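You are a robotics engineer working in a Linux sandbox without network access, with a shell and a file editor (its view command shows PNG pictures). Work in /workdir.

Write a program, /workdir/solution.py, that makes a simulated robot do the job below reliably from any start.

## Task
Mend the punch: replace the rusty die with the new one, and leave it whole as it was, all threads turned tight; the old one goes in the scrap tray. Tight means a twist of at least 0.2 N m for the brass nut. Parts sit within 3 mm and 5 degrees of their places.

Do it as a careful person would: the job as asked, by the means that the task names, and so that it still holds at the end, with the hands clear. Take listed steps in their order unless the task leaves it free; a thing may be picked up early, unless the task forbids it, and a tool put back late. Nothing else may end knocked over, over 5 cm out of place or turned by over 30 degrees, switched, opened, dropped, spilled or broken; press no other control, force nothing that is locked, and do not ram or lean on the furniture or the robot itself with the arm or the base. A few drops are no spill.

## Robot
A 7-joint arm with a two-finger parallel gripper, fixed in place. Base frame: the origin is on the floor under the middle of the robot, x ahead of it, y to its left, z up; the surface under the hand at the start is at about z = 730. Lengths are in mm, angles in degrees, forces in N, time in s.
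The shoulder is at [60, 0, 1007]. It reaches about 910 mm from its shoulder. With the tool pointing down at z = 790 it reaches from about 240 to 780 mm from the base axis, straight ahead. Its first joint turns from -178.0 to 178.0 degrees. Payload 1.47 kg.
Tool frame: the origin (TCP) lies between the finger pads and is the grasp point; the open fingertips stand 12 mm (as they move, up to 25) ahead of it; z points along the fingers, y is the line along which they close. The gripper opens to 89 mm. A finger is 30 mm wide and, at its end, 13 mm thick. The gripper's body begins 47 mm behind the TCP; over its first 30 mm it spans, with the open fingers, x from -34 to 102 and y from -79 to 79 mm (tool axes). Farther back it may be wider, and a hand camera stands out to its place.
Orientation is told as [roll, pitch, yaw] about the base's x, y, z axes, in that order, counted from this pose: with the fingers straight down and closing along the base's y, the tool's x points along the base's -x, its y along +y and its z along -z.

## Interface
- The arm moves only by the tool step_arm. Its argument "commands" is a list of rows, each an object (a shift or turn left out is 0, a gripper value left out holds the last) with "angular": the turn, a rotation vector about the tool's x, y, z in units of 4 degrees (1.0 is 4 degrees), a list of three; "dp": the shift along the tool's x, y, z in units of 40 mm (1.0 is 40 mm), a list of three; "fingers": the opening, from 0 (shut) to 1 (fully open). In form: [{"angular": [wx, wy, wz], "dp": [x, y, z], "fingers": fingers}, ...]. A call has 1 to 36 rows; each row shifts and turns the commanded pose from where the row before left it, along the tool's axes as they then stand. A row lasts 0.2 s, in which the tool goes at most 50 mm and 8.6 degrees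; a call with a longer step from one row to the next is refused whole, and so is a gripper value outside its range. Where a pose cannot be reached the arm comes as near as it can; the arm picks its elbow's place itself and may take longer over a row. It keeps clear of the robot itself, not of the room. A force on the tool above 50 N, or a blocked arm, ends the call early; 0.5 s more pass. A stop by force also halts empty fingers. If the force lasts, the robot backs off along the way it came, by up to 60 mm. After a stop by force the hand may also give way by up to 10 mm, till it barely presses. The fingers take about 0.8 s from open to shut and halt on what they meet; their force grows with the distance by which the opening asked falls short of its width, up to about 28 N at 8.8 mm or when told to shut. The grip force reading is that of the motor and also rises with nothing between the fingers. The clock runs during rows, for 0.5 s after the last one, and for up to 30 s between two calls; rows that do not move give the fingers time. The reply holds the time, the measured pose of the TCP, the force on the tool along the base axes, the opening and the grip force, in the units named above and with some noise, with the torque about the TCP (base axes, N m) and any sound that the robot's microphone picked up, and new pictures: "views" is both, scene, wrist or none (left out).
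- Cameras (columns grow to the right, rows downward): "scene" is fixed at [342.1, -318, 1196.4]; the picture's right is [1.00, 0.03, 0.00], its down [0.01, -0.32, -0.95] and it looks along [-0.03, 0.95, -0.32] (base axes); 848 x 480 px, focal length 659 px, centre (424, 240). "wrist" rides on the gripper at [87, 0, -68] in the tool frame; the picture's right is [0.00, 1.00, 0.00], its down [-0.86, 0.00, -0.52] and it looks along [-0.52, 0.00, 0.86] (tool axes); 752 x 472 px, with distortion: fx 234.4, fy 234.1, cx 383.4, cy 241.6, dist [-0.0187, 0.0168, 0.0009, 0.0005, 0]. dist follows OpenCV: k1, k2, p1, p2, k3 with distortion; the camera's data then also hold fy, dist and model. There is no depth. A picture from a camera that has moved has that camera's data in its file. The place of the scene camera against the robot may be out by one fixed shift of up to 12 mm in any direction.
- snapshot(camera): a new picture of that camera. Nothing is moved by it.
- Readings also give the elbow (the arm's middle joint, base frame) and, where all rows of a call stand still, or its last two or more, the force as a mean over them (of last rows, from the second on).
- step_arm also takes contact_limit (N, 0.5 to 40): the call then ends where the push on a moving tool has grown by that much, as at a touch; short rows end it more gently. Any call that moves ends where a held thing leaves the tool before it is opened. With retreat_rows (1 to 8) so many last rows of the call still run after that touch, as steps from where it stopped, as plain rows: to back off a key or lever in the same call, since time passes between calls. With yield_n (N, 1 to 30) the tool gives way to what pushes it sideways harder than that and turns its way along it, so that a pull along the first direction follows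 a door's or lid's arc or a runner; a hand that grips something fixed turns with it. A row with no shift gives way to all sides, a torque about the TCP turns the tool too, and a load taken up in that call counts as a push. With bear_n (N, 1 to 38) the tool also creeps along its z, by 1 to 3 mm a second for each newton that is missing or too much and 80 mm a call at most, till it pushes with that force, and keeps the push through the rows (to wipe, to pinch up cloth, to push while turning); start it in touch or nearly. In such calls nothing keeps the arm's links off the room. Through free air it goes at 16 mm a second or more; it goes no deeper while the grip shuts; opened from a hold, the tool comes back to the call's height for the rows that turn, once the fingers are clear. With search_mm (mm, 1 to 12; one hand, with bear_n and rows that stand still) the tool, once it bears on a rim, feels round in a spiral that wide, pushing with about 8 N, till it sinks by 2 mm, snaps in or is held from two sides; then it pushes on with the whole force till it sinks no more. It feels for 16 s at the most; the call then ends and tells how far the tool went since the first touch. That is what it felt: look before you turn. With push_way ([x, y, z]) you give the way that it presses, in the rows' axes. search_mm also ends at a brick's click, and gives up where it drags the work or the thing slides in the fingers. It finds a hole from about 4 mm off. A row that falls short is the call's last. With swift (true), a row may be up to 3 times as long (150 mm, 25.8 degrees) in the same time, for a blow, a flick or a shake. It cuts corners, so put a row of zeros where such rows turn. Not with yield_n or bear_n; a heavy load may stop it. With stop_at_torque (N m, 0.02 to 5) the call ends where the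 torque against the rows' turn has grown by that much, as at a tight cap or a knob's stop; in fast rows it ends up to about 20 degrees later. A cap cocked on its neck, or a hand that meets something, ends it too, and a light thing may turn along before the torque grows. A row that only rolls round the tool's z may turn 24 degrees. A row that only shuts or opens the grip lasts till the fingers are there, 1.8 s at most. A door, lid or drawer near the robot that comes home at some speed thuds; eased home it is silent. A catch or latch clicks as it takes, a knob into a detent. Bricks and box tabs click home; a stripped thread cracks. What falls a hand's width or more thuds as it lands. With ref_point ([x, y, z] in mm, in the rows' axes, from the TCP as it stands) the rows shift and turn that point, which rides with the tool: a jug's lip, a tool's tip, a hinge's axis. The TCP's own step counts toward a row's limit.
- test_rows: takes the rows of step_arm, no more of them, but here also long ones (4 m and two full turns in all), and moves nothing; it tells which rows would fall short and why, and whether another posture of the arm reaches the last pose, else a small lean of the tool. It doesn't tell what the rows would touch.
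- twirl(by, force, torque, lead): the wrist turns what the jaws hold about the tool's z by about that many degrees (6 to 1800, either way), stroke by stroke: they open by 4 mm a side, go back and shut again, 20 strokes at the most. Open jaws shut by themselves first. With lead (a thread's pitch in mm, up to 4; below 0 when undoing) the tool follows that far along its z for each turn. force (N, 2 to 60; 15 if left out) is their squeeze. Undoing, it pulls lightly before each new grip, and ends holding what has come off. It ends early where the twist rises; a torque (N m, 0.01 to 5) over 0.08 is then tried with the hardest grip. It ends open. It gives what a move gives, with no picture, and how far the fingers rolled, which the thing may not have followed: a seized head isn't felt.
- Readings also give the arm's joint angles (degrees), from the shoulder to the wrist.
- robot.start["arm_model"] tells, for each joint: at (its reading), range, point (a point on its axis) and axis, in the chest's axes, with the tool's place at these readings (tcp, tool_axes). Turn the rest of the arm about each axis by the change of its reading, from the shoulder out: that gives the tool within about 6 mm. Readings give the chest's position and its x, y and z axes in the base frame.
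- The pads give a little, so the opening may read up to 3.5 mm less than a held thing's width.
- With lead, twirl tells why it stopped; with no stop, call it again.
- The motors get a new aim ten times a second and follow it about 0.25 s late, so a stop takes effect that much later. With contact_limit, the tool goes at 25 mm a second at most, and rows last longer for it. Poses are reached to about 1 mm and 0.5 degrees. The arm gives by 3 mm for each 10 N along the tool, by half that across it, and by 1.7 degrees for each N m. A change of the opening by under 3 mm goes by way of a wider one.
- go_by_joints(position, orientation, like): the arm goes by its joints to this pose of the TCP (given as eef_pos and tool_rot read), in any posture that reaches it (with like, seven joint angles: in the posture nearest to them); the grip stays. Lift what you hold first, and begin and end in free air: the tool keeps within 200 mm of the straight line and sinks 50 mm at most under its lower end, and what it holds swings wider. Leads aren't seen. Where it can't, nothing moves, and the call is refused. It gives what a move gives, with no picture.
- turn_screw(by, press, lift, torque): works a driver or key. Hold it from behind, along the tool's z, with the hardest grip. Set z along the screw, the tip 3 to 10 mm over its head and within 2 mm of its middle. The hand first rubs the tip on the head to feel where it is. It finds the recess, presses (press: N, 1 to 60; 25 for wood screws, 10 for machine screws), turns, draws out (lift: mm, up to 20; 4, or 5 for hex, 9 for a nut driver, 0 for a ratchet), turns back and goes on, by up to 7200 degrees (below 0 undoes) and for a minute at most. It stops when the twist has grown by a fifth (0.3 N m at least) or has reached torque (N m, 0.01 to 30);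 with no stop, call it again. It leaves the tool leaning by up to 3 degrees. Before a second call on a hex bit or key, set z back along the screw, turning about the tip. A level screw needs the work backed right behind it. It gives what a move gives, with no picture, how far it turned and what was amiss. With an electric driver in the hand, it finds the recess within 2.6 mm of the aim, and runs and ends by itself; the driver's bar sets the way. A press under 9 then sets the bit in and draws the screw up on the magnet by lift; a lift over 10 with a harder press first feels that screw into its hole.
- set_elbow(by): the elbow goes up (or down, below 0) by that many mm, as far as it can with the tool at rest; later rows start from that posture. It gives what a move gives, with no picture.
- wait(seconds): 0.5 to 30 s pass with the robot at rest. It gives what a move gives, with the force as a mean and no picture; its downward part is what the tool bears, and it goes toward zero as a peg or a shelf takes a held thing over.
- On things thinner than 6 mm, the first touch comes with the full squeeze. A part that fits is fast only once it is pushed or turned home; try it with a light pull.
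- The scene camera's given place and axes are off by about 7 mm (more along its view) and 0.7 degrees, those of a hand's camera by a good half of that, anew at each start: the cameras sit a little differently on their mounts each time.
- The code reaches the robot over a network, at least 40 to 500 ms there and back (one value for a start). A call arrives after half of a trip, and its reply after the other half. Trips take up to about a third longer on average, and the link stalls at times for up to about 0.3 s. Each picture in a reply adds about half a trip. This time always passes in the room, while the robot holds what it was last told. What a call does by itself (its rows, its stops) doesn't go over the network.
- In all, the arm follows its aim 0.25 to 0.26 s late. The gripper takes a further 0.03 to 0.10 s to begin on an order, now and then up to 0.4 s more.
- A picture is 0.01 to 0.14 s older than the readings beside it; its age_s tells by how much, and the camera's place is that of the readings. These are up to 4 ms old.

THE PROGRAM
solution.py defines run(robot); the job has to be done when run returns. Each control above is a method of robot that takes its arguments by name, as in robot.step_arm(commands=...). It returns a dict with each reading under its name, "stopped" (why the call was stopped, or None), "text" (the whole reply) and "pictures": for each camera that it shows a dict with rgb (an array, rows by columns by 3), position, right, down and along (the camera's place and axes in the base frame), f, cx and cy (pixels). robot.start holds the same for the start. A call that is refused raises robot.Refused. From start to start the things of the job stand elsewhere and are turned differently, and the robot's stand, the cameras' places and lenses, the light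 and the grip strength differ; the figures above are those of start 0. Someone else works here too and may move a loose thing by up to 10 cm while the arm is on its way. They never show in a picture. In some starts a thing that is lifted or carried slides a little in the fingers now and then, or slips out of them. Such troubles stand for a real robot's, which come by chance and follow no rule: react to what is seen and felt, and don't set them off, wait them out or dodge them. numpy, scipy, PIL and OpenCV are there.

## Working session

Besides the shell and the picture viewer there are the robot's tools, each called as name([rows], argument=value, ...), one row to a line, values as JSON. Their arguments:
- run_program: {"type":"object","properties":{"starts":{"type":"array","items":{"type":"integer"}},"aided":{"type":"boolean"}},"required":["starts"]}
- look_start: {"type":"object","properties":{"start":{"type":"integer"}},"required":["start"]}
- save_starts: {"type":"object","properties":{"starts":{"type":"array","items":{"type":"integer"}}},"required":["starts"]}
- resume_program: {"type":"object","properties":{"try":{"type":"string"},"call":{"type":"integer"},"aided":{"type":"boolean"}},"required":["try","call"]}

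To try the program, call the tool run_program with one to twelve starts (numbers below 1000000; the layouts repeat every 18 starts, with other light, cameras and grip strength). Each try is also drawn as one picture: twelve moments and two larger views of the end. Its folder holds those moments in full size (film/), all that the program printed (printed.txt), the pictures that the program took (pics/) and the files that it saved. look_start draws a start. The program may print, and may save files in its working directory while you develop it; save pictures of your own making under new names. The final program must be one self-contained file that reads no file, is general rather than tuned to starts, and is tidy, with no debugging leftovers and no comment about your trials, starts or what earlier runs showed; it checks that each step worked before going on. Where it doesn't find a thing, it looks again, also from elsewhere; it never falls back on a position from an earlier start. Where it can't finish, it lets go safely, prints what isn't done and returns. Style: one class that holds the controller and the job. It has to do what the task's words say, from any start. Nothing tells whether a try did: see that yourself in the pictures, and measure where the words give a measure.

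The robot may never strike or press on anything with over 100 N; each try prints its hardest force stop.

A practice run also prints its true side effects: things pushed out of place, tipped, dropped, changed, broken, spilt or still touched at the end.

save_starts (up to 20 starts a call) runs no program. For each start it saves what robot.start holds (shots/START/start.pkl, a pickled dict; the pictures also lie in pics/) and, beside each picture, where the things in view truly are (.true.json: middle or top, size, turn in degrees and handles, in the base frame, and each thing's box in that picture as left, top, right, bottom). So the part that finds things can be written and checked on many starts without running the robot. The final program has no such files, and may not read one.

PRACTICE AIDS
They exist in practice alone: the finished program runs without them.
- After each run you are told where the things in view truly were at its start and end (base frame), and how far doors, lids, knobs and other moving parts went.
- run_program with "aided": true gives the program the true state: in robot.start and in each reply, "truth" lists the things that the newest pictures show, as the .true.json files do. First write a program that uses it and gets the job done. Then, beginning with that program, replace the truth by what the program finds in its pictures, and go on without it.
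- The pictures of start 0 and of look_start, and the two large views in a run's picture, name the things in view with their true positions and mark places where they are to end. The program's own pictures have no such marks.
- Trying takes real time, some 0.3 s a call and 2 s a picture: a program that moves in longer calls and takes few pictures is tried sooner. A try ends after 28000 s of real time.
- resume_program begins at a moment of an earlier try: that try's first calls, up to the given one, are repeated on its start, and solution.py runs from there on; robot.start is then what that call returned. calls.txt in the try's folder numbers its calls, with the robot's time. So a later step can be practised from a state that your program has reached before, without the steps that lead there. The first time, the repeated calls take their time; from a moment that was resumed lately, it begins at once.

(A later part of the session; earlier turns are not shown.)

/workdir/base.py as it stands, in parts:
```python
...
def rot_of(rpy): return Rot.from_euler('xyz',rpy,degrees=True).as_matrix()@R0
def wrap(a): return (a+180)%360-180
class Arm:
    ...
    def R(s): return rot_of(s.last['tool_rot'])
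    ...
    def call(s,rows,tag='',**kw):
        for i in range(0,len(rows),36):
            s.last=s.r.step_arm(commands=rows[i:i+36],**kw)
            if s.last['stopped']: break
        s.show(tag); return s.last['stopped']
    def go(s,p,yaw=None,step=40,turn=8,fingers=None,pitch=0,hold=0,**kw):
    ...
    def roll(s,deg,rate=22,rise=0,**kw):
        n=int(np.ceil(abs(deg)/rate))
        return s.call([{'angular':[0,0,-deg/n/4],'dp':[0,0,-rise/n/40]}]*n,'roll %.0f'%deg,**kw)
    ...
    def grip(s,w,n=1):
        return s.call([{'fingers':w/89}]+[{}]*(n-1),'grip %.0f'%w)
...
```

run_program(starts=[3,10], aided=true)

```text
start 3: the program ran to its end; ended at 143 s after 130 calls; force stops 0; side effects: punch head is still touched; punch nut is still touched; picture: runs/010_start3/film.png
truly, at the start (base frame, mm): die middle [529.0, 530.0, 739.0], turned -103.0 degrees; stripper pad middle [339.0, 537.0, 777.0], turned -45.0 degrees; punch head middle [339.0, 537.0, 795.0], turned -45.0 degrees; brass nut middle [304.0, 573.0, 803.0], turned -45.0 degrees; brass nut middle [375.0, 502.0, 803.0], turned -45.0 degrees; rusty die middle [339.0, 537.0, 761.0], turned -45.0 degrees; scrap tray top [240.0, 792.0, 734.0], turned -45.0 degrees
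truly, at the end (base frame, mm): die middle [529.0, 530.0, 739.0], turned -103.0 degrees; stripper pad middle [339.0, 538.0, 777.0], turned -45.0 degrees; punch head middle [339.0, 538.0, 795.0], turned -45.0 degrees; brass nut middle [304.0, 573.0, 803.0], turned -45.0 degrees; brass nut middle [375.0, 502.0, 803.0], turned -41.0 degrees; rusty die middle [339.0, 538.0, 761.0], turned -45.0 degrees; scrap tray top [240.0, 792.0, 734.0], turned -45.0 degrees; scrap tray middle [240.0, 792.0, 745.0], turned -45.0 degrees; leaflet middle [496.0, 851.0, 863.0], turned -58.0 degrees
plain -0.26 -0.26 -0.22 -0.19 -0.19 -0.15 -0.09 -0.07 -0.02 -0.18 -0.30 -0.27 F [3.4, 3.7, -0.1] 26.3 [  0.9  -0.  822.4] nut 0.0
high -0.27 -0.27 -0.20 -0.20 -0.13 -0.12 -0.07 -0.07 -0.02 -0.21 -0.34 -0.27 F [2.2, 2.8, -0.4] 26.4 [5.00e-01 5.00e-01 8.26e+02] nut 0.0
pull -0.24 -0.17 -0.26 -0.21 -0.16 -0.16 -0.07 -0.05 -0.13 -0.17 -0.34 -0.27 F [3.0, 1.5, -7.4] 26.5 [ 2.300e+00 -3.000e-01  8.227e+02] nut 0.0
None -120.0 3 twirl nut 0.0
dx10 -0.24 -0.25 -0.19 -0.12 -0.11 -0.10 -0.04 -0.03 -0.03 -0.16 -0.26 -0.25 F [4.2, 1.9, -0.6] 26.4 [ -8.5   4.5 822. ] nut 0.0
dx13 -0.24 -0.13 -0.21 -0.20 -0.01 0.00 -0.08 -0.12 -0.16 -0.17 -0.67 -0.99 F [-3.1, 5.0, -0.2] 25.4 [-16.6   8.5 822.3] nut 0.0
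press5 -0.30 -0.36 -0.26 -0.32 -0.32 -0.25 -0.18 -0.20 -0.19 -0.22 -0.25 -0.45 F [-5.7, -2.4, 10.7] 26.5 [ -2.6   1.7 821. ] nut 4.0
press10 -0.19 -0.31 -0.42 -0.36 -0.37 -0.32 -0.27 -0.26 -0.26 -0.22 -0.37 -0.49 F [-10.7, -3.0, 18.1] 25.9 [ -5.1   2.9 820.9] nut 4.0

start 10: the program ran to its end; ended at 123 s after 130 calls; force stops 0; side effects: punch head is still touched; punch nut is still touched; picture: runs/010_start10/film.png
truly, at the start (base frame, mm): die middle [524.0, 95.0, 739.0], turned 126.0 degrees; stripper pad middle [420.0, 240.0, 777.0], turned -90.0 degrees; punch head middle [420.0, 240.0, 795.0], turned -90.0 degrees; brass nut middle [420.0, 290.0, 803.0], turned -90.0 degrees; brass nut middle [420.0, 190.0, 803.0], turned -90.0 degrees; rusty die middle [420.0, 240.0, 761.0], turned -90.0 degrees; scrap tray top [530.0, 490.0, 734.0], turned -90.0 degrees; leaflet middle [739.0, 271.0, 863.0], turned -86.0 degrees
truly, at the end (base frame, mm): die middle [524.0, 95.0, 739.0], turned 126.0 degrees; stripper pad middle [420.0, 240.0, 777.0], turned -90.0 degrees; punch head middle [420.0, 240.0, 795.0], turned -90.0 degrees; brass nut middle [420.0, 290.0, 803.0], turned -90.0 degrees; brass nut middle [420.0, 190.0, 804.0], turned -24.0 degrees; rusty die middle [420.0, 240.0, 761.0], turned -90.0 degrees; scrap tray top [530.0, 490.0, 734.0], turned -90.0 degrees; leaflet middle [739.0, 271.0, 863.0], turned -86.0 degrees; scrap tray middle [530.0, 490.0, 745.0], turned -90.0 degrees
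plain -0.26 -0.31 -0.25 -0.24 -0.13 -0.13 -0.08 -0.07 -0.12 -0.17 -0.31 -0.31 F [-0.5, -0.3, 0.2] 26.3 [ 2.000e-01 -1.000e-01  8.215e+02] nut 0.0
high -0.30 -0.26 -0.24 -0.22 -0.15 -0.11 -0.09 -0.03 0.00 -0.16 -0.31 -0.33 F [0.2, -0.7, 0.4] 26.3 [ 3.000e-01 -5.000e-01  8.257e+02] nut 0.0
pull -0.23 -0.28 -0.26 -0.27 -0.20 -0.16 -0.10 -0.08 -0.05 -0.20 -0.36 -0.36 F [8.9, -1.2, -10.6] 26.3 [ 6.00e-01 -1.80e+00  8.23e+02] nut 0.0
None -120.0 2 twirl nut 0.0
dx10 -0.27 -0.35 -0.21 -0.19 -0.15 -0.15 -0.13 -0.06 -0.10 -0.20 -0.22 -0.39 F [-1.1, 0.8, -0.3] 26.3 [ -3.4   9.7 822. ] nut 1.0
dx13 -0.22 -0.28 -0.23 -0.24 0.00 -0.11 -0.13 -0.13 -0.26 -0.39 -0.73 -0.88 F [-3.6, 9.1, 0.2] 25.2 [ -6.2  17.2 822. ] nut 1.0
press5 -0.29 -0.34 -0.38 -0.35 -0.33 -0.24 -0.19 -0.15 -0.12 -0.11 -0.08 -0.04 F [-6.3, -0.5, 11.1] 26.3 [-2.000e-01  5.000e-01  8.211e+02] nut 33.0
press10 -0.24 -0.26 -0.26 -0.25 -0.23 -0.23 -0.26 -0.26 -0.33 -0.25 -0.26 -0.23 F [-12.1, -3.4, 22.9] 26.0 [0.00e+00 4.00e-01 8.21e+02] nut 66.0
```

```bash
cd /workdir; cat > main.py <<'EOF'
def run(robot):
    a=Arm(robot); a.show=lambda t='':None
    T={t['name']:t for t in robot.start['truth']}
    h=T['punch head']; Y=h['yaw']; c=np.array([*h['centre'][:2],0.]); u=np.array([np.cos(np.radians(Y)),np.sin(np.radians(Y)),0]); v=np.cross(Z,u)
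    P=lambda x,y,z: c+u*x+v*y+Z*z
    def nut(x=50):
        t=[t for t in robot.snapshot(camera='wrist')['truth'] if t['name']=='brass nut']
        return wrap(min(t,key=lambda t:np.linalg.norm(np.array(t['centre'])-P(x,0,803)))['yaw']-Y)
    def reset(x=50,z=822,yaw=-15):
        a.grip(35); a.go(P(x,0,z),Y+yaw); a.go(P(x,0,z)); a.grip(0,3)
    def sweep(tag,n=12,d=3,x=50):
        out=[]
        for i in range(n):
            a.call([{'angular':[0,0,-d/4]}]); out.append('%.0f:%.2f'%(wrap(a.yaw-Y),a.last['torque'][2]))
            if i%4==3: out.append('(%d)'%nut(x))
        print(tag,' '.join(out),'F',a.last['force'],a.last['gripper_width'],np.round(a.p-P(x,0,0),1))
    a.go(P(50,0,900),Y,fingers=37/89); a.go(P(50,0,835),Y); a.go(P(50,0,822),Y,step=5,contact_limit=5)
    print({k for k in robot.snapshot(camera='wrist')})
    reset(); sweep('undo A',32,1.5)
    for i in range(4):
        if nut()>20: break
        a.roll(60); a.roll(-0.1); reset()
    n=nut(); print('A at',n); a.roll(wrap(30-n)); n=nut()
    reset(yaw=n-15); sweep('tighten A',32,-1.5)
    n=nut(); reset(yaw=n-15); sweep('undo A',16,1.5)
    sweep('tighten A',24,-1.5)
    n=nut(); reset(yaw=n-15,z=821); a.call([{'dp':[0,0,3/40]}]*4); sweep('undo A pressed',16,1.5); sweep('tighten A pressed',24,-1.5)
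    a.call([{'dp':[0,0,-3/40]}]*4)
    n=nut(); reset(yaw=n-15); sweep('undo A',24,1.5)
    a.roll(60); print(nut())
    a.grip(37); a.go(P(50,0,860),Y); a.go(P(-50,0,860),Y); a.go(P(-50,0,835),Y);a.go(P(-50,0,822),Y,step=5,contact_limit=5)
    reset(-50); sweep('undo B',24,1.5,-50)
EOF
cat base.py main.py > solution.py
```

```text
(no output)
```

run_program(starts=[1,4], aided=true)

```text
start 1: the program ran to its end; ended at 320 s after 284 calls; force stops 0; side effects: punch nut is still touched; picture: runs/011_start1/film.png
truly, at the start (base frame, mm): die middle [387.0, 403.0, 739.0], turned 139.0 degrees; stripper pad middle [198.0, 537.0, 777.0], turned -45.0 degrees; punch head middle [198.0, 537.0, 795.0], turned -45.0 degrees; brass nut middle [163.0, 573.0, 803.0], turned -45.0 degrees; brass nut middle [233.0, 502.0, 803.0], turned -45.0 degrees; rusty die middle [198.0, 537.0, 761.0], turned -45.0 degrees; scrap tray top [302.0, 623.0, 734.0], turned -130.0 degrees; scrap tray middle [302.0, 623.0, 745.0], turned -130.0 degrees
truly, at the end (base frame, mm): die middle [387.0, 403.0, 739.0], turned 139.0 degrees; stripper pad middle [198.0, 538.0, 777.0], turned -45.0 degrees; punch head middle [198.0, 538.0, 795.0], turned -45.0 degrees; brass nut middle [163.0, 573.0, 804.0], turned -12.0 degrees; brass nut middle [233.0, 502.0, 804.0], turned 46.0 degrees; rusty die middle [198.0, 537.0, 761.0], turned -45.0 degrees; scrap tray top [302.0, 623.0, 734.0], turned -130.0 degrees; scrap tray middle [302.0, 623.0, 745.0], turned -130.0 degrees; leaflet middle [482.0, 773.0, 863.0], turned -40.0 degrees
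{'truth', 'text', 'stopped', 'pictures', 'taken'}
undo A -14:-0.28 -13:-0.32 -12:-0.38 -10:-0.33 (1) -8:-0.39 -7:-0.39 -5:-0.33 -4:-0.30 (7) -2:-0.29 -1:-0.32 1:-0.30 2:-0.25 (13) 4:-0.24 5:-0.21 7:-0.17 8:-0.15 (19) 10:-0.16 11:-0.09 13:-0.10 14:-0.07 (25) 16:-0.08 18:-0.03 19:-0.03 21:-0.01 (31) 22:-0.04 24:-0.05 25:-0.02 27:-0.04 (37) 28:-0.02 30:-0.03 31:-0.04 33:-0.04 (43) F [3.3, 1.6, -0.3] 26.5 [1.000e-01 5.000e-01 8.218e+02]
A at 43.0
tighten A 15:-0.01 13:0.05 12:0.09 10:0.06 (25) 9:0.11 7:0.12 6:0.13 5:0.15 (19) 3:0.18 2:0.21 0:0.22 -2:0.27 (14) -3:0.24 -4:0.32 -6:0.30 -7:0.30 (9) -9:0.37 -10:0.37 -12:0.35 -13:0.43 (5) -15:0.38 -16:0.38 -18:0.35 -19:0.35 (2) -21:0.30 -22:0.29 -24:0.25 -26:0.30 (2) -27:0.25 -28:0.20 -30:0.24 -32:0.14 (2) F [0.0, 0.8, 0.6] 27.1 [ 1.000e-01 -3.000e-01  8.224e+02]
undo A -12:-0.26 -11:-0.31 -9:-0.36 -8:-0.35 (3) -6:-0.41 -5:-0.39 -4:-0.38 -2:-0.35 (9) -0:-0.31 1:-0.27 3:-0.27 4:-0.24 (15) 6:-0.20 7:-0.17 9:-0.15 10:-0.11 (21) F [-1.3, -0.2, 1.8] 26.0 [ 5.000e-01 -2.000e-01  8.221e+02]
tighten A 10:0.10 8:0.17 6:0.15 5:0.13 (18) 4:0.17 2:0.22 1:0.22 -1:0.26 (14) -2:0.20 -3:0.26 -5:0.28 -6:0.29 (10) -8:0.37 -10:0.30 -11:0.38 -12:0.36 (6) -14:0.35 -15:0.41 -17:0.24 -19:0.29 (3) -20:0.28 -22:0.27 -23:0.29 -25:0.28 (3) F [-2.6, -4.0, 1.6] 26.8 [ 2.000e-01 -7.000e-01  8.216e+02]
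undo A pressed -12:-0.14 -10:-0.37 -9:-0.47 -7:-0.47 (5) -6:-0.51 -4:-0.44 -3:-0.47 -1:-0.42 (10) 0:-0.41 2:-0.37 4:-0.36 5:-0.32 (16) 7:-0.33 8:-0.31 10:-0.26 11:-0.21 (22) F [-3.5, -8.9, 21.5] 26.6 [-6.000e-01  8.000e-01  8.209e+02]
tighten A pressed 11:0.26 9:0.34 8:0.38 7:0.42 (19) 5:0.36 4:0.40 2:0.47 1:0.46 (14) -1:0.48 -2:0.46 -4:0.45 -5:0.52 (10) -7:0.49 -8:0.50 -10:0.49 -11:0.51 (6) -13:0.53 -14:0.53 -16:0.55 -17:0.54 (1) -19:0.65 -20:0.62 -22:0.50 -23:0.51 (0) F [-1.8, -8.3, 19.8] 26.9 [-2.000e-01  9.000e-01  8.209e+02]
undo A -14:-0.28 -13:-0.34 -12:-0.38 -10:-0.40 (1) -9:-0.39 -7:-0.33 -6:-0.41 -4:-0.37 (7) -2:-0.35 -1:-0.30 1:-0.30 2:-0.28 (13) 4:-0.22 5:-0.21 7:-0.21 8:-0.17 (19) 10:-0.13 11:-0.07 13:-0.09 14:-0.10 (25) 16:-0.04 18:-0.05 19:-0.02 21:-0.04 (31) F [-2.9, -2.0, 0.4] 26.4 [0.000e+00 5.000e-01 8.216e+02]
91.0
undo B -14:-0.30 -13:-0.30 -11:-0.31 -10:-0.34 (3) -8:-0.31 -7:-0.31 -5:-0.31 -4:-0.29 (8) -2:-0.29 -1:-0.26 1:-0.23 2:-0.23 (14) 4:-0.19 6:-0.15 7:-0.19 8:-0.15 (20) 10:-0.13 12:-0.05 13:-0.05 15:-0.03 (27) 16:-0.03 18:-0.01 19:-0.05 21:-0.03 (33) F [4.1, 1.6, 0.6] 26.4 [5.000e-01 0.000e+00 8.221e+02]

start 4: the program ran to its end; ended at 308 s after 284 calls; force stops 0; side effects: punch nut is still touched; picture: runs/011_start4/film.png
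truly, at the start (base frame, mm): die middle [282.0, 573.0, 739.0], turned 150.0 degrees; stripper pad middle [127.0, 537.0, 777.0], turned -45.0 degrees; punch head middle [127.0, 537.0, 795.0], turned -45.0 degrees; brass nut middle [92.0, 573.0, 803.0], turned -45.0 degrees; brass nut middle [163.0, 502.0, 803.0], turned -45.0 degrees; rusty die middle [127.0, 537.0, 761.0], turned -45.0 degrees; scrap tray top [28.0, 792.0, 734.0], turned -45.0 degrees
truly, at the end (base frame, mm): die middle [282.0, 573.0, 739.0], turned 150.0 degrees; stripper pad middle [127.0, 537.0, 777.0], turned -45.0 degrees; punch head middle [127.0, 537.0, 795.0], turned -45.0 degrees; brass nut middle [92.0, 573.0, 803.0], turned -44.0 degrees; brass nut middle [163.0, 502.0, 803.0], turned -42.0 degrees; rusty die middle [127.0, 537.0, 761.0], turned -45.0 degrees; scrap tray top [28.0, 792.0, 734.0], turned -45.0 degrees; scrap tray middle [28.0, 792.0, 745.0], turned -45.0 degrees; leaflet middle [296.0, 896.0, 863.0], turned -44.0 degrees
{'truth', 'stopped', 'taken', 'pictures', 'text'}
undo A -14:-0.26 -13:-0.32 -11:-0.32 -10:-0.29 (2) -8:-0.30 -6:-0.18 -5:-0.31 -4:-0.31 (8) -2:-0.28 -0:-0.23 1:-0.21 2:-0.25 (14) 4:-0.27 5:-0.20 7:-0.13 9:-0.13 (20) 10:-0.13 12:-0.15 13:-0.10 14:-0.05 (26) 16:-0.03 18:-0.02 20:-0.02 21:-0.05 (32) 22:-0.03 24:0.01 25:0.01 27:-0.03 (39) 28:-0.04 30:-0.03 31:-0.02 33:-0.02 (45) F [3.3, 3.8, -0.1] 26.4 [7.000e-01 4.000e-01 8.212e+02]
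A at 45.0
tighten A 14:0.07 13:0.07 12:0.03 10:0.10 (25) 8:0.09 7:0.14 6:0.11 4:0.10 (19) 3:0.18 1:0.23 0:0.25 -2:0.27 (14) -3:0.24 -5:0.31 -6:0.33 -8:0.31 (9) -9:0.31 -11:0.33 -12:0.38 -14:0.34 (6) -15:0.31 -17:0.30 -18:0.27 -20:0.22 (6) -21:0.24 -23:0.21 -24:0.17 -26:0.20 (6) -27:0.18 -29:0.09 -31:0.10 -32:0.06 (6) F [1.9, 2.4, -0.1] 26.8 [1.000e-01 9.000e-01 8.224e+02]
undo A -8:-0.32 -7:-0.35 -5:-0.31 -4:-0.34 (7) -2:-0.33 -1:-0.34 1:-0.30 2:-0.33 (9) 4:-0.27 6:-0.24 7:-0.25 8:-0.15 (9) 10:-0.21 12:-0.19 13:-0.20 15:-0.15 (9) F [-2.5, -3.6, 3.4] 26.8 [-3.000e-01  9.000e-01  8.222e+02]
tighten A 14:0.26 12:0.24 11:0.21 10:0.20 (9) 8:0.20 6:0.14 5:0.12 4:0.14 (9) 2:0.18 0:0.09 -1:0.06 -3:0.13 (9) -4:0.16 -5:0.21 -7:0.29 -8:0.32 (9) -10:0.31 -11:0.32 -13:0.33 -15:0.29 (6) -16:0.30 -18:0.30 -19:0.28 -21:0.27 (6) F [-1.4, -0.7, -0.3] 27.0 [-2.000e-01  1.300e+00  8.219e+02]
undo A pressed -8:-0.33 -7:-0.38 -5:-0.51 -4:-0.51 (7) -2:-0.45 -1:-0.45 1:-0.47 2:-0.44 (7) 4:-0.41 5:-0.41 7:-0.43 8:-0.44 (7) 10:-0.41 11:-0.41 13:-0.38 15:-0.33 (7) F [-5.6, -8.8, 23.7] 26.7 [ -3.7   2.6 821.1]
tighten A pressed 15:0.32 13:0.45 12:0.46 10:0.40 (7) 9:0.41 7:0.38 6:0.39 4:0.33 (7) 2:0.32 1:0.32 -0:0.38 -2:0.34 (7) -4:0.26 -5:0.36 -6:0.36 -8:0.45 (7) -10:0.46 -11:0.52 -12:0.52 -14:0.51 (4) -15:0.54 -17:0.52 -18:0.53 -20:0.59 (0) F [-1.9, -7.0, 21.4] 26.3 [-7.00e-01  2.90e+00  8.21e+02]
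undo A -15:-0.26 -13:-0.35 -12:-0.32 -10:-0.38 (0) -9:-0.33 -7:-0.30 -6:-0.24 -4:-0.27 (0) -3:-0.23 -1:-0.25 0:-0.20 2:-0.20 (0) 3:-0.18 5:-0.12 6:-0.17 8:-0.09 (0) 10:-0.05 11:-0.05 13:-0.11 14:-0.15 (0) 15:-0.22 17:-0.30 18:-0.29 20:-0.39 (1) F [2.2, 0.1, 1.2] 26.4 [-1.000e-01  6.000e-01  8.214e+02]
3.0
undo B -14:-0.30 -13:-0.34 -11:-0.38 -10:-0.37 (1) -8:-0.34 -6:-0.27 -5:-0.27 -4:-0.26 (1) -2:-0.25 -1:-0.22 1:-0.21 3:-0.19 (1) 4:-0.15 6:-0.15 7:-0.14 9:-0.06 (1) 10:-0.09 12:-0.07 13:-0.10 15:-0.21 (1) 16:-0.21 18:-0.29 19:-0.34 20:-0.34 (1) F [0.6, 2.8, -0.4] 26.3 [8.00e-01 1.00e-01 8.22e+02]
```

```bash
cd /workdir; cat > main.py <<'EOF'
def run(robot):
    a=Arm(robot); a.show=lambda t='':None
    T={t['name']:t for t in robot.start['truth']}
    h=T['punch head']; Y=h['yaw']; c=np.array([*h['centre'][:2],0.]); u=np.array([np.cos(np.radians(Y)),np.sin(np.radians(Y)),0]); v=np.cross(Z,u)
    P=lambda x,y,z: c+u*x+v*y+Z*z
    def nut(x=50):
        t=[t for t in robot.snapshot(camera='wrist')['truth'] if t['name']=='brass nut']
        return wrap(min(t,key=lambda t:np.linalg.norm(np.array(t['centre'])-P(x,0,803)))['yaw']-Y)
    def reset(yaw,z=822):
        a.grip(35); a.go(P(50,0,z),Y+yaw); a.go(P(50,0,z)); a.grip(0,3)
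    def turn(deg,rate,ref=None):
        n=int(np.ceil(abs(deg)/rate))
        a.call([{'angular':[0,0,-deg/n/4]}]*n,**({'ref_point':ref} if ref is not None else {}))
    def tech(name,s):
        reset(-s*25,821 if 'press' in name else 823.5 if name in('roll','roll-') else 822)
        if name=='slow': turn(s*50,1.5)
        if name=='fast': turn(s*50,24)
        if name[0]=='y':
            d=float(name[1:]); a.call([{'dp':[0,d/40,0]}]); f=a.last['force']; turn(s*50,3,[0,-d,0])
        if name[:5]=='press':
            d=float(name[5:]); a.call([{'dp':[0,0,d/160]}]*4); turn(s*50,3)
        if name=='pull':
            a.call([{'dp':[0,0,-4/40]}]); turn(s*50,3)
        if name=='dither':
            a.call([{'angular':[0,0,-s*x/4]} for x in (10,-7)*17])
        out='%s F%s T%.2f w%.1f -> %d'%(name,np.round(a.R.T@a.last['force']),a.last['torque'][2],a.last['gripper_width'],nut())
        if name[:5]=='press': a.call([{'dp':[0,0,-d/40]}])
        return out
    a.go(P(50,0,900),Y,fingers=37/89); a.go(P(50,0,835),Y); a.go(P(50,0,822),Y,step=5,contact_limit=5)
    def undo():
        for k in range(6):
            n=nut()
            if n>=12: break
            reset(n-15); turn(25,1.5)
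            if nut()<12: tech('press8',1)
        return nut()
    for name in ('slow','fast','dither','pull','y3','y-3','y6','y-6','press4','press8','press12'):
        n=undo(); print('from',n,tech(name,-1))
EOF
cat base.py main.py > solution.py
```

```text
(no output)
```

run_program(starts=[1,16], aided=true)

```text
start 1: the program ran to its end; ended at 374 s after 227 calls; force stops 0; side effects: punch head is still touched; punch nut is still touched; picture: runs/012_start1/film.png
truly, at the start (base frame, mm): die middle [387.0, 403.0, 739.0], turned 139.0 degrees; stripper pad middle [198.0, 537.0, 777.0], turned -45.0 degrees; punch head middle [198.0, 537.0, 795.0], turned -45.0 degrees; brass nut middle [163.0, 573.0, 803.0], turned -45.0 degrees; brass nut middle [233.0, 502.0, 803.0], turned -45.0 degrees; rusty die middle [198.0, 537.0, 761.0], turned -45.0 degrees; scrap tray top [302.0, 623.0, 734.0], turned -130.0 degrees; scrap tray middle [302.0, 623.0, 745.0], turned -130.0 degrees
truly, at the end (base frame, mm): die middle [387.0, 403.0, 739.0], turned 139.0 degrees; stripper pad middle [198.0, 538.0, 777.0], turned -45.0 degrees; punch head middle [198.0, 538.0, 795.0], turned -45.0 degrees; brass nut middle [163.0, 573.0, 803.0], turned -45.0 degrees; brass nut middle [233.0, 502.0, 803.0], turned -45.0 degrees; rusty die middle [198.0, 538.0, 761.0], turned -45.0 degrees; scrap tray top [302.0, 623.0, 734.0], turned -130.0 degrees; scrap tray middle [302.0, 623.0, 745.0], turned -130.0 degrees; leaflet middle [482.0, 773.0, 863.0], turned -40.0 degrees
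from 38.0 slow F[ 2.  0. -0.] T0.26 w26.7 -> 4
from 25.0 fast F[-1.  1. -1.] T0.18 w26.8 -> 6
from 38.0 dither F[-1.  2.  0.] T-0.26 w26.5 -> 3
from 24.0 pull F[3. 2. 7.] T0.25 w26.8 -> 0
from 37.0 y3 F[-2. -5. -1.] T0.21 w26.8 -> 6
from 28.0 y-3 F[ 3.  6. -0.] T0.24 w26.8 -> 5
from 27.0 y6 F[-1. -8. -2.] T0.29 w26.7 -> 0
from 37.0 y-6 F[ 4. 11.  1.] T0.27 w26.9 -> 3
from 23.0 press4 F[-2. -3. -8.] T0.37 w26.6 -> 0
from 38.0 press8 F[ -4.  -3. -13.] T0.43 w27.0 -> 0
from 38.0 press12 F[ -8.  -7. -22.] T0.44 w26.8 -> 0

start 16: the program ran to its end; ended at 332 s after 218 calls; force stops 0; side effects: punch head is still touched; punch nut is still touched; picture: runs/012_start16/film.png
truly, at the start (base frame, mm): die middle [488.0, -33.0, 739.0], turned 80.0 degrees; stripper pad middle [420.0, 190.0, 777.0], turned -90.0 degrees; punch head middle [420.0, 190.0, 795.0], turned -90.0 degrees; brass nut middle [420.0, 240.0, 803.0], turned -90.0 degrees; brass nut middle [420.0, 140.0, 803.0], turned -90.0 degrees; rusty die middle [420.0, 190.0, 761.0], turned -90.0 degrees; scrap tray top [530.0, 440.0, 734.0], turned -90.0 degrees; scrap tray middle [530.0, 440.0, 745.0], turned -90.0 degrees; leaflet middle [651.0, 90.0, 863.0], turned -85.0 degrees
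truly, at the end (base frame, mm): die middle [488.0, -33.0, 739.0], turned 80.0 degrees; stripper pad middle [420.0, 190.0, 777.0], turned -90.0 degrees; punch head middle [420.0, 190.0, 795.0], turned -90.0 degrees; brass nut middle [420.0, 240.0, 803.0], turned -90.0 degrees; brass nut middle [420.0, 140.0, 803.0], turned -85.0 degrees; rusty die middle [420.0, 190.0, 761.0], turned -90.0 degrees; scrap tray top [530.0, 440.0, 734.0], turned -90.0 degrees; leaflet middle [651.0, 90.0, 863.0], turned -85.0 degrees; scrap tray middle [530.0, 440.0, 745.0], turned -90.0 degrees
from 16.0 slow F[1. 1. 0.] T0.17 w27.2 -> 6
from 27.0 fast F[2. 2. 0.] T0.08 w26.9 -> 6
from 27.0 dither F[ 0. -1. -1.] T-0.19 w26.7 -> 5
from 25.0 pull F[3. 2. 9.] T0.31 w26.7 -> 1
from 38.0 y3 F[-1. -5. -3.] T0.22 w26.6 -> 7
from 28.0 y-3 F[4. 6. 1.] T0.17 w26.6 -> 7
from 28.0 y6 F[ -3. -11.  -3.] T0.25 w26.9 -> 0
from 29.0 y-6 F[ 7. 12.  1.] T0.17 w26.9 -> 7
from 27.0 press4 F[-1. -1. -7.] T0.32 w26.8 -> 0
from 38.0 press8 F[ -4.  -3. -18.] T0.41 w26.9 -> 0
from 37.0 press12 F[ -8.  -6. -27.] T0.43 w26.7 -> 5
```

```bash
cd /workdir; cat > main.py <<'EOF'
def run(robot):
    a=Arm(robot); a.show=lambda t='':None
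    T={t['name']:t for t in robot.start['truth']}
    h=T['punch head']; Y=h['yaw']; c=np.array([*h['centre'][:2],0.]); u=np.array([np.cos(np.radians(Y)),np.sin(np.radians(Y)),0]); v=np.cross(Z,u)
    P=lambda x,y,z: c+u*x+v*y+Z*z
    N=P(50,0,0)
    def reset(yaw,z=822,dx=0):
        a.grip(35); a.go(P(50,0,z),Y+yaw); a.go(P(50,0,z)-a.R[:,0]*dx); a.grip(0,2)
    def sweep(tag,ref=(0,0,0),n=13,d=1.3):
        out=[]
        for i in range(n):
            a.call([{'angular':[0,0,d/4]}],ref_point=list(ref))
            out.append(a.last['torque'][2]+np.cross(a.p-N,a.last['force'])[2]/1000)
        sm=np.convolve(out,np.ones(3)/3,'valid')
        print(tag,'peak %.3f'%sm.max(),' '.join('%d'%(100*x) for x in out),'F',np.round(a.R.T@a.last['force']),a.last['gripper_width'],np.round(a.R.T@(N+Z*822-a.p),1))
    a.go(P(50,0,900),Y,fingers=37/89); a.go(P(50,0,835),Y); a.go(P(50,0,822),Y,step=5,contact_limit=5)
    reset(19); sweep('plain')
    reset(19); sweep('plain')
    for d in (4,8):
        reset(19); a.call([{'dp':[0,0,-d/40]}]); sweep(f'pull{d}')
    for d in (10,-10):
        reset(19); a.call([{'dp':[0,d/80,0]}]*2); sweep(f'y{d}',(0,-d,0))
    for d in (5,):
        reset(19,824); a.call([{'angular':[d/4,0,0]}],ref_point=[0,0,18]); sweep(f'roll{d}')
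    for dx in (14,17,19):
        reset(19,dx=dx); print('   ',np.round(a.R.T@a.last['force']),a.last['gripper_width'],np.round(a.R.T@(N+Z*822-a.p),1)); sweep(f'dx{dx}',(dx,0,0),n=26)
EOF
cat base.py main.py > solution.py
```

```text
(no output)
```

run_program(starts=[3,9], aided=true)

```text
start 3: the program ran to its end; ended at 216 s after 217 calls; force stops 0; side effects: punch nut is still touched; picture: runs/013_start3/film.png
truly, at the start (base frame, mm): die middle [529.0, 530.0, 739.0], turned -103.0 degrees; stripper pad middle [339.0, 537.0, 777.0], turned -45.0 degrees; punch head middle [339.0, 537.0, 795.0], turned -45.0 degrees; brass nut middle [304.0, 573.0, 803.0], turned -45.0 degrees; brass nut middle [375.0, 502.0, 803.0], turned -45.0 degrees; rusty die middle [339.0, 537.0, 761.0], turned -45.0 degrees; scrap tray top [240.0, 792.0, 734.0], turned -45.0 degrees
truly, at the end (base frame, mm): die middle [529.0, 530.0, 739.0], turned -103.0 degrees; stripper pad middle [339.0, 537.0, 777.0], turned -45.0 degrees; punch head middle [339.0, 537.0, 795.0], turned -45.0 degrees; brass nut middle [304.0, 573.0, 803.0], turned -45.0 degrees; brass nut middle [375.0, 502.0, 803.0], turned -45.0 degrees; rusty die middle [339.0, 537.0, 761.0], turned -45.0 degrees; scrap tray top [240.0, 792.0, 734.0], turned -45.0 degrees; scrap tray middle [240.0, 792.0, 745.0], turned -45.0 degrees; leaflet middle [496.0, 851.0, 863.0], turned -58.0 degrees
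plain peak 0.305 7 15 16 23 25 35 29 24 22 19 23 20 20 F [-0.  0.  0.] 26.7 [ 0.  -0.8  0.3]
plain peak 0.307 10 14 15 24 27 32 31 21 22 20 23 18 20 F [2. 3. 0.] 26.8 [-0.4 -0.5  0.2]
pull4 peak 0.283 8 17 19 19 25 30 28 24 26 20 19 19 17 F [2. 6. 6.] 26.8 [-1.3 -0.5  0.5]
pull8 peak 0.248 3 8 17 22 22 24 24 25 24 23 18 29 23 F [ 3. 12. 12.] 26.7 [-2.8 -0.3  0.9]
y10 peak 0.278 4 6 12 15 19 21 17 18 16 30 24 28 26 F [ -4. -21.  -7.] 26.8 [ 1.6 -1.  -0.7]
y-10 peak 0.278 2 4 13 14 19 28 29 25 24 25 20 19 19 F [ 2. 17.  2.] 27.1 [-0.4 -0.1  1.7]
roll5 peak 0.245 7 8 16 16 21 24 26 20 21 25 20 21 23 F [ 4.  9. -2.] 27.5 [-5.  -1.6  1.6]
    [-1.  2. -1.] 26.6 [14.2 -0.4  0.7]
dx14 peak 0.231 11 15 15 17 19 24 23 19 23 25 20 6 4 1 6 5 6 13 9 16 10 23 17 -1 2 4 F [-11.  -1.  -2.] 20.0 [22.6 -0.8 -0.9]
    [ 1. -6. -2.] 26.6 [15.5 -0.4  0.6]
dx17 peak 0.168 9 11 12 13 12 21 10 18 -4 -2 0 0 2 6 4 4 9 16 14 0 -11 -8 -6 -10 -3 -2 F [-13.  -8.  -3.] 19.9 [23.3 -0.7 -0.4]
    [-1. -2. -1.] 25.9 [16.5 -0.4  0.8]
dx19 peak 0.142 8 11 15 14 11 -8 -10 -6 -4 -2 -3 -4 0 0 5 7 -7 0 -1 -7 -2 -5 -3 -6 -3 0 F [-10.   2.  -0.] 0.2 [27.6 -5.  -0.5]

start 9: the program ran to its end; ended at 244 s after 217 calls; force stops 0; side effects: punch nut is still touched; picture: runs/013_start9/film.png
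truly, at the start (base frame, mm): die middle [528.0, 102.0, 739.0], turned -151.0 degrees; stripper pad middle [420.0, 290.0, 777.0], turned -90.0 degrees; punch head middle [420.0, 290.0, 795.0], turned -90.0 degrees; brass nut middle [420.0, 340.0, 803.0], turned -90.0 degrees; brass nut middle [420.0, 240.0, 803.0], turned -90.0 degrees; rusty die middle [420.0, 290.0, 761.0], turned -90.0 degrees; scrap tray top [558.0, 238.0, 734.0], turned -174.0 degrees; scrap tray middle [558.0, 238.0, 745.0], turned -174.0 degrees; leaflet middle [775.0, 332.0, 863.0], turned -86.0 degrees
truly, at the end (base frame, mm): die middle [528.0, 102.0, 739.0], turned -151.0 degrees; stripper pad middle [420.0, 290.0, 777.0], turned -91.0 degrees; punch head middle [420.0, 290.0, 795.0], turned -91.0 degrees; brass nut middle [420.0, 340.0, 803.0], turned -90.0 degrees; brass nut middle [420.0, 240.0, 803.0], turned -90.0 degrees; rusty die middle [420.0, 290.0, 761.0], turned -90.0 degrees; scrap tray top [558.0, 238.0, 734.0], turned -174.0 degrees; scrap tray middle [558.0, 238.0, 745.0], turned -174.0 degrees; leaflet middle [775.0, 332.0, 863.0], turned -86.0 degrees
plain peak 0.249 5 13 18 19 26 24 22 20 21 13 18 15 14 F [1. 1. 3.] 26.8 [-0.9 -0.   0.4]
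plain peak 0.253 10 14 12 19 25 27 22 25 17 20 18 15 16 F [1. 2. 0.] 26.9 [0.4 0.3 0.2]
pull4 peak 0.280 5 9 17 17 25 33 25 23 24 23 21 18 17 F [1. 2. 4.] 26.8 [ 1.4 -0.1  0.5]
pull8 peak 0.280 4 8 21 19 30 30 22 19 21 22 20 17 13 F [ 3.  3. 12.] 26.9 [ 0.2 -0.4  1.7]
y10 peak 0.294 0 5 5 17 13 35 24 28 29 24 26 24 23 F [ -3. -19.  -6.] 26.7 [-0.9 -0.7 -0.6]
y-10 peak 0.247 5 10 16 23 28 21 24 21 19 24 17 17 13 F [ 2. 12.  3.] 26.9 [-0.5  0.4  0.9]
roll5 peak 0.251 2 4 13 17 20 18 28 24 23 18 16 14 13 F [4. 2. 4.] 27.6 [-0.6 -1.6  2.1]
    [ 0. -1. -1.] 26.2 [13.5  0.3  0.1]
dx14 peak 0.226 6 13 18 18 18 24 22 20 20 14 20 22 18 6 3 5 6 5 10 14 18 18 15 22 17 5 F [-12.   1.  -6.] 22.8 [20.7 -0.2 -0.9]
    [-1. -2. -0.] 25.9 [17.8 -0.  -0.6]
dx17 peak 0.106 12 16 2 -1 0 0 3 -4 -2 1 2 0 2 -1 0 1 2 0 -1 1 2 0 2 -4 0 -1 F [-2.  2.  0.] 0.2 [28.1 -4.5 -1.1]
    [-15.   5.  -1.] 0.0 [28.1 -1.3 -0.1]
dx19 peak 0.069 0 0 2 1 1 3 5 3 0 2 2 -1 4 6 6 8 -3 4 2 -1 4 -3 1 -1 0 1 F [-5.  2. -1.] 0.0 [27.6 -7.  -0.6]
```

```bash
cd /workdir; cat > main.py <<'EOF'
def run(robot):
    a=Arm(robot); a.show=lambda t='':None
    T={t['name']:t for t in robot.start['truth']}
    h=T['punch head']; Y=h['yaw']; c=np.array([*h['centre'][:2],0.]); u=np.array([np.cos(np.radians(Y)),np.sin(np.radians(Y)),0]); v=np.cross(Z,u)
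    P=lambda x,y,z: c+u*x+v*y+Z*z
    N=P(50,0,0)
    def reset(yaw,z=822,dx=0):
        a.grip(35); a.go(P(50,0,z),Y+yaw); a.go(P(50,0,z)-a.R[:,0]*dx); a.grip(0,2)
    def drag(tag,d,n,ang=0):
        out=[]
        for i in range(n):
            a.call([{'dp':(np.array(d)/40).tolist(),'angular':[0,0,ang/4]},{},{}])
            f=a.R.T@a.last['mean force']; e=a.R.T@(a.p-N-Z*822)
            out.append('F%s@%s T%.2f'%(np.round(f).astype(int),np.round(e,1),a.last['torque'][2]))
        print(tag,a.last['gripper_width'],'\n   '+'\n   '.join(out))
    a.go(P(50,0,900),Y,fingers=37/89); a.go(P(50,0,835),Y); a.go(P(50,0,822),Y,step=5,contact_limit=5)
    reset(15); drag('up',(0,0,-2.5),8)
    reset(15,dx=-4); drag('x',(-2.5,0,0),8)
    reset(15,dx=4); drag('y',(0,3,0),7)
    reset(19); a.call([{'dp':[0,0,-6/40]}]); drag('turn+pull',(0,0,0),8,ang=6)
EOF
cat base.py main.py > solution.py
```

```text
(no output)
```

run_program(starts=[9], aided=true)

```text
start 9: the program ran to its end; ended at 73 s after 51 calls; force stops 0; side effects: punch nut is still touched; picture: runs/014_start9/film.png
truly, at the start (base frame, mm): die middle [528.0, 102.0, 739.0], turned -151.0 degrees; stripper pad middle [420.0, 290.0, 777.0], turned -90.0 degrees; punch head middle [420.0, 290.0, 795.0], turned -90.0 degrees; brass nut middle [420.0, 340.0, 803.0], turned -90.0 degrees; brass nut middle [420.0, 240.0, 803.0], turned -90.0 degrees; rusty die middle [420.0, 290.0, 761.0], turned -90.0 degrees; scrap tray top [558.0, 238.0, 734.0], turned -174.0 degrees; scrap tray middle [558.0, 238.0, 745.0], turned -174.0 degrees; leaflet middle [775.0, 332.0, 863.0], turned -86.0 degrees
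truly, at the end (base frame, mm): die middle [528.0, 102.0, 739.0], turned -151.0 degrees; stripper pad middle [420.0, 290.0, 777.0], turned -90.0 degrees; punch head middle [420.0, 290.0, 795.0], turned -90.0 degrees; brass nut middle [420.0, 340.0, 803.0], turned -90.0 degrees; brass nut middle [420.0, 240.0, 803.0], turned -90.0 degrees; rusty die middle [420.0, 290.0, 761.0], turned -90.0 degrees; scrap tray top [558.0, 238.0, 734.0], turned -174.0 degrees; scrap tray middle [558.0, 238.0, 745.0], turned -174.0 degrees; leaflet middle [775.0, 332.0, 863.0], turned -86.0 degrees
up 0.0 
   F[1 3 7]@[ 0.4 -0.1  0.2] T-0.02
   F[ 4  5 13]@[ 0.4 -0.1  0.2] T-0.01
   F[ 3  7 16]@[ 0.3  0.2 -0.9] T-0.02
   F[ 5  9 20]@[ 0.2  0.1 -1. ] T-0.01
   F[ 5 12 25]@[ 0.2  0.1 -1.3] T0.01
   F[ 2  6 14]@[ -0.4   0.  -10.9] T0.04
   F[ 0 -1 -1]@[  0.8   0.8 -18.8] T-0.01
   F[0 0 0]@[  1.5   0.4 -20.7] T0.02
x 25.9 
   F[5 2 0]@[2.6 0.1 0.4] T-0.07
   F[8 3 0]@[2.5 0.  0.4] T-0.05
   F[12  2  0]@[2.4 0.  0.4] T-0.04
   F[15  4  0]@[ 1.2 -0.2  0.1] T-0.01
   F[15  2  0]@[-1.5 -0.1  0.2] T-0.01
   F[11  3  0]@[-6.6 -0.1  0. ] T-0.05
   F[14  3  0]@[-6.7 -0.1  0. ] T-0.05
   F[10  2  0]@[-12.6  -0.1  -0.7] T-0.03
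y 26.5 
   F[-1 -5 -5]@[-2.8  0.1  0.8] T-0.02
   F[ -1 -13  -9]@[-2.7  0.2  0.8] T-0.08
   F[ -1 -21 -13]@[-2.8  0.3  0.8] T-0.12
   F[ -1 -24 -14]@[-2.8  0.3  0.7] T-0.10
   F[  0 -32 -15]@[-2.8  0.5  0.6] T-0.24
   F[ -2 -36 -17]@[-2.3  0.6  0.7] T-0.18
   F[ -2 -41 -20]@[-2.4  0.7  0.2] T-0.02
turn+pull 26.6 
   F[ 3  6 13]@[ 0.1 -0.1 -1. ] T0.20
   F[ 2  5 11]@[-0.4  0.1 -1.2] T0.21
   F[ 2  3 11]@[-0.7  0.2 -1.1] T0.13
   F[ 1  2 11]@[-1.4  0.  -0.7] T0.11
   F[-1 -2 14]@[-0.8  0.2 -0.8] T-0.03
   F[-1 -3 12]@[ 0.2  0.2 -0.8] T0.20
   F[-1 -2 12]@[ 0.7  0.3 -0.8] T0.21
   F[ 0 -2 13]@[ 0.5  0.2 -0.7] T0.13
```

```bash
cd /workdir; cat > main.py <<'EOF'
def run(robot):
    a=Arm(robot); a.show=lambda t='':None
    T={t['name']:t for t in robot.start['truth']}
    h=T['punch head']; Y=h['yaw']; c=np.array([*h['centre'][:2],0.]); u=np.array([np.cos(np.radians(Y)),np.sin(np.radians(Y)),0]); v=np.cross(Z,u)
    P=lambda x,y,z: c+u*x+v*y+Z*z
    N=P(50,0,0)
    def nut(x=50):
        t=[t for t in robot.snapshot(camera='wrist')['truth'] if t['name']=='brass nut']
        return wrap(min(t,key=lambda t:np.linalg.norm(np.array(t['centre'])-P(x,0,803)))['yaw']-Y)
    def reset(yaw,lean):
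        R=rot_of([0,lean,Y+yaw]); corner=R@np.array([-15 if lean else 0,0,25.])
        p=N+Z*797.5-corner
        a.grip(38); a.go(p+Z*25,Y+yaw,pitch=lean); a.go(p,Y+yaw,pitch=lean,step=5,contact_limit=4); a.go(p,Y+yaw,pitch=lean); a.grip(0,2)
    def sweep(tag,n=13,d=-1.3):
        out=[]
        for i in range(n):
            a.call([{'angular':(a.R.T@Z*d/4).tolist()}],ref_point=(a.R.T@(N+Z*805-a.p)).tolist())
            out.append(a.last['torque'][2]+np.cross(a.p-N,a.last['force'])[2]/1000)
        sm=np.abs(np.convolve(out,np.ones(3)/3,'valid'))
        print(tag,'peak %.3f'%sm.max(),' '.join('%d'%(100*x) for x in out),'F',np.round(a.R.T@a.last['force']),a.last['gripper_width'],'nut',nut())
    a.go(P(50,0,900),Y,fingers=37/89)
    for yaw in (19,-41,-71):
        reset(yaw,0); sweep(f'yaw{yaw}'); a.grip(38); a.go(a.p+Z*30)
    for lean in (25,45,60):
        reset(19,lean); sweep(f'lean{lean}'); a.grip(38); a.go(a.p+Z*30,pitch=lean)
    reset(-19,45); sweep('undo45',n=20,d=1.5)
EOF
cat base.py main.py > solution.py
```

```text
(no output)
```

run_program(starts=[9,3], aided=true)

```text
start 9: the program ran to its end; ended at 176 s after 153 calls; force stops 0; side effects: punch nut is still touched; picture: runs/015_start9/film.png
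truly, at the start (base frame, mm): die middle [528.0, 102.0, 739.0], turned -151.0 degrees; stripper pad middle [420.0, 290.0, 777.0], turned -90.0 degrees; punch head middle [420.0, 290.0, 795.0], turned -90.0 degrees; brass nut middle [420.0, 340.0, 803.0], turned -90.0 degrees; brass nut middle [420.0, 240.0, 803.0], turned -90.0 degrees; rusty die middle [420.0, 290.0, 761.0], turned -90.0 degrees; scrap tray top [558.0, 238.0, 734.0], turned -174.0 degrees; scrap tray middle [558.0, 238.0, 745.0], turned -174.0 degrees; leaflet middle [775.0, 332.0, 863.0], turned -86.0 degrees
truly, at the end (base frame, mm): die middle [528.0, 102.0, 739.0], turned -151.0 degrees; stripper pad middle [420.0, 290.0, 777.0], turned -90.0 degrees; punch head middle [420.0, 290.0, 795.0], turned -90.0 degrees; brass nut middle [420.0, 340.0, 803.0], turned -90.0 degrees; brass nut middle [420.0, 240.0, 803.0], turned -90.0 degrees; rusty die middle [420.0, 290.0, 761.0], turned -90.0 degrees; scrap tray top [558.0, 238.0, 734.0], turned -174.0 degrees; scrap tray middle [558.0, 238.0, 745.0], turned -174.0 degrees; leaflet middle [775.0, 332.0, 863.0], turned -86.0 degrees
yaw19 peak 0.276 6 10 15 22 27 25 30 21 19 22 22 15 16 F [1. 1. 3.] 26.8 nut 0.0
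yaw-41 peak 0.281 4 12 14 25 25 32 24 23 14 18 14 16 12 F [ 2.  2. -0.] 26.6 nut 0.0
yaw-71 peak 0.298 7 10 12 13 21 30 31 26 28 19 20 18 13 F [ 1.  1. -1.] 26.8 nut 0.0
lean25 peak 0.246 3 12 16 21 24 23 25 17 16 18 18 12 19 F [0. 0. 0.] 26.8 nut 0.0
lean45 peak 0.261 4 5 15 25 24 28 20 21 25 16 17 13 15 F [2. 0. 1.] 26.9 nut 0.0
lean60 peak 0.247 2 8 17 19 26 23 23 24 22 20 19 16 14 F [ 1. -2.  2.] 27.0 nut 0.0
undo45 peak 0.213 -3 -17 -17 -23 -20 -18 -21 -22 -18 -15 -17 -11 -14 -5 -15 -10 -4 4 0 0 F [ 2. -5.  1.] 26.6 nut 0.0

start 3: the program ran to its end; ended at 154 s after 153 calls; force stops 0; side effects: punch nut is still touched; picture: runs/015_start3/film.png
truly, at the start (base frame, mm): die middle [529.0, 530.0, 739.0], turned -103.0 degrees; stripper pad middle [339.0, 537.0, 777.0], turned -45.0 degrees; punch head middle [339.0, 537.0, 795.0], turned -45.0 degrees; brass nut middle [304.0, 573.0, 803.0], turned -45.0 degrees; brass nut middle [375.0, 502.0, 803.0], turned -45.0 degrees; rusty die middle [339.0, 537.0, 761.0], turned -45.0 degrees; scrap tray top [240.0, 792.0, 734.0], turned -45.0 degrees
truly, at the end (base frame, mm): die middle [529.0, 530.0, 739.0], turned -103.0 degrees; stripper pad middle [339.0, 537.0, 777.0], turned -45.0 degrees; punch head middle [339.0, 537.0, 795.0], turned -45.0 degrees; brass nut middle [304.0, 573.0, 803.0], turned -45.0 degrees; brass nut middle [375.0, 502.0, 803.0], turned -45.0 degrees; rusty die middle [339.0, 537.0, 761.0], turned -45.0 degrees; scrap tray top [240.0, 792.0, 734.0], turned -45.0 degrees; scrap tray middle [240.0, 792.0, 745.0], turned -45.0 degrees; leaflet middle [496.0, 851.0, 863.0], turned -58.0 degrees
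yaw19 peak 0.326 9 16 20 24 28 32 36 22 25 23 24 18 19 F [ 1.  1. -0.] 26.7 nut 0.0
yaw-41 peak 0.286 12 15 16 22 22 28 30 25 24 19 22 19 17 F [2. 1. 0.] 26.9 nut 0.0
yaw-71 peak 0.300 9 14 18 24 26 35 26 21 20 20 19 20 15 F [ 3. -1.  0.] 26.7 nut 0.0
lean25 peak 0.239 5 11 20 24 26 16 25 23 21 22 23 19 23 F [3. 4. 1.] 26.6 nut 0.0
lean45 peak 0.304 5 15 19 23 20 28 31 30 29 24 21 11 17 F [2. 4. 2.] 26.6 nut 0.0
lean60 peak 0.268 5 5 24 28 27 21 26 17 18 31 20 21 15 F [ 0. -1.  1.] 26.6 nut 0.0
undo45 peak 0.301 -4 -14 -25 -21 -26 -33 -28 -28 -16 -20 -24 -20 -14 -13 -17 -12 -10 -9 -3 -3 F [ 0.  5. -1.] 26.4 nut 0.0
```

```bash
cd /workdir; cat > main.py <<'EOF'
def run(robot):
    a=Arm(robot); a.show=lambda t='':None
    T={t['name']:t for t in robot.start['truth']}
    h=T['punch head']; Y=h['yaw']; c=np.array([*h['centre'][:2],0.]); u=np.array([np.cos(np.radians(Y)),np.sin(np.radians(Y)),0]); v=np.cross(Z,u)
    P=lambda x,y,z: c+u*x+v*y+Z*z
    N=P(50,0,0)
    def nut(x=50):
        t=[t for t in robot.snapshot(camera='wrist')['truth'] if t['name']=='brass nut']
        return wrap(min(t,key=lambda t:np.linalg.norm(np.array(t['centre'])-P(x,0,803)))['yaw']-Y)
    def reset(yaw,z=823):
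        a.grip(35); a.go(P(50,0,z),Y+yaw); a.go(P(50,0,z))
    a.go(P(50,0,900),Y,fingers=37/89); a.go(P(50,0,835),Y); a.go(P(50,0,822),Y,step=5,contact_limit=5)
    reset(-100,822); a.grip(0,2)
    try: a.call([{'angular':[0,0,-16]}]*3,swift=True); print('swift',a.yaw-Y,nut())
    except Exception as e: print(e)
    for press,roll,pitch in ((15,2,4),(30,2,4),(30,3,6)):
        n=nut()
        if n>25: break
        reset(-49+n,824)
        a.call([{'angular':[-roll/4,-pitch/4,0]}],ref_point=[0,0,18]); 
        low=[(np.round(a.R@np.array([x,y,25])+a.p-N,1)) for x in (15,-15) for y in (-17,17)]
        print([l[2] for l in low])
        a.grip(0,2)
        hold=lambda: a.p+a.R@np.array([0,0,18.])
        h0=hold(); out=[]
        for i in range(22):
            e=h0-hold(); e[2]=np.clip((a.last['force'][2]-press)*0.35,-4,4); e[:2]*=0.9
            d=0 if i<5 else 2
            a.call([{'angular':(a.R.T@Z*d/4).tolist(),'dp':(a.R.T@e/40).tolist()}],ref_point=[0,0,18])
            if i>=4: out.append('%.0f:%s%s%.2f'%(wrap(a.yaw-Y),np.round(a.R.T@a.last['force']).astype(int),np.round(a.R.T@(hold()-h0))[:2].astype(int),a.last['torque'][2])+('(%d)'%nut() if i%3==0 else ''))
        print(press,roll,pitch,' '.join(out),'nut',nut())
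        a.call([{'dp':[0,0,-press/2.2/40]}])
EOF
cat base.py main.py > solution.py
```

```text
(no output)
```

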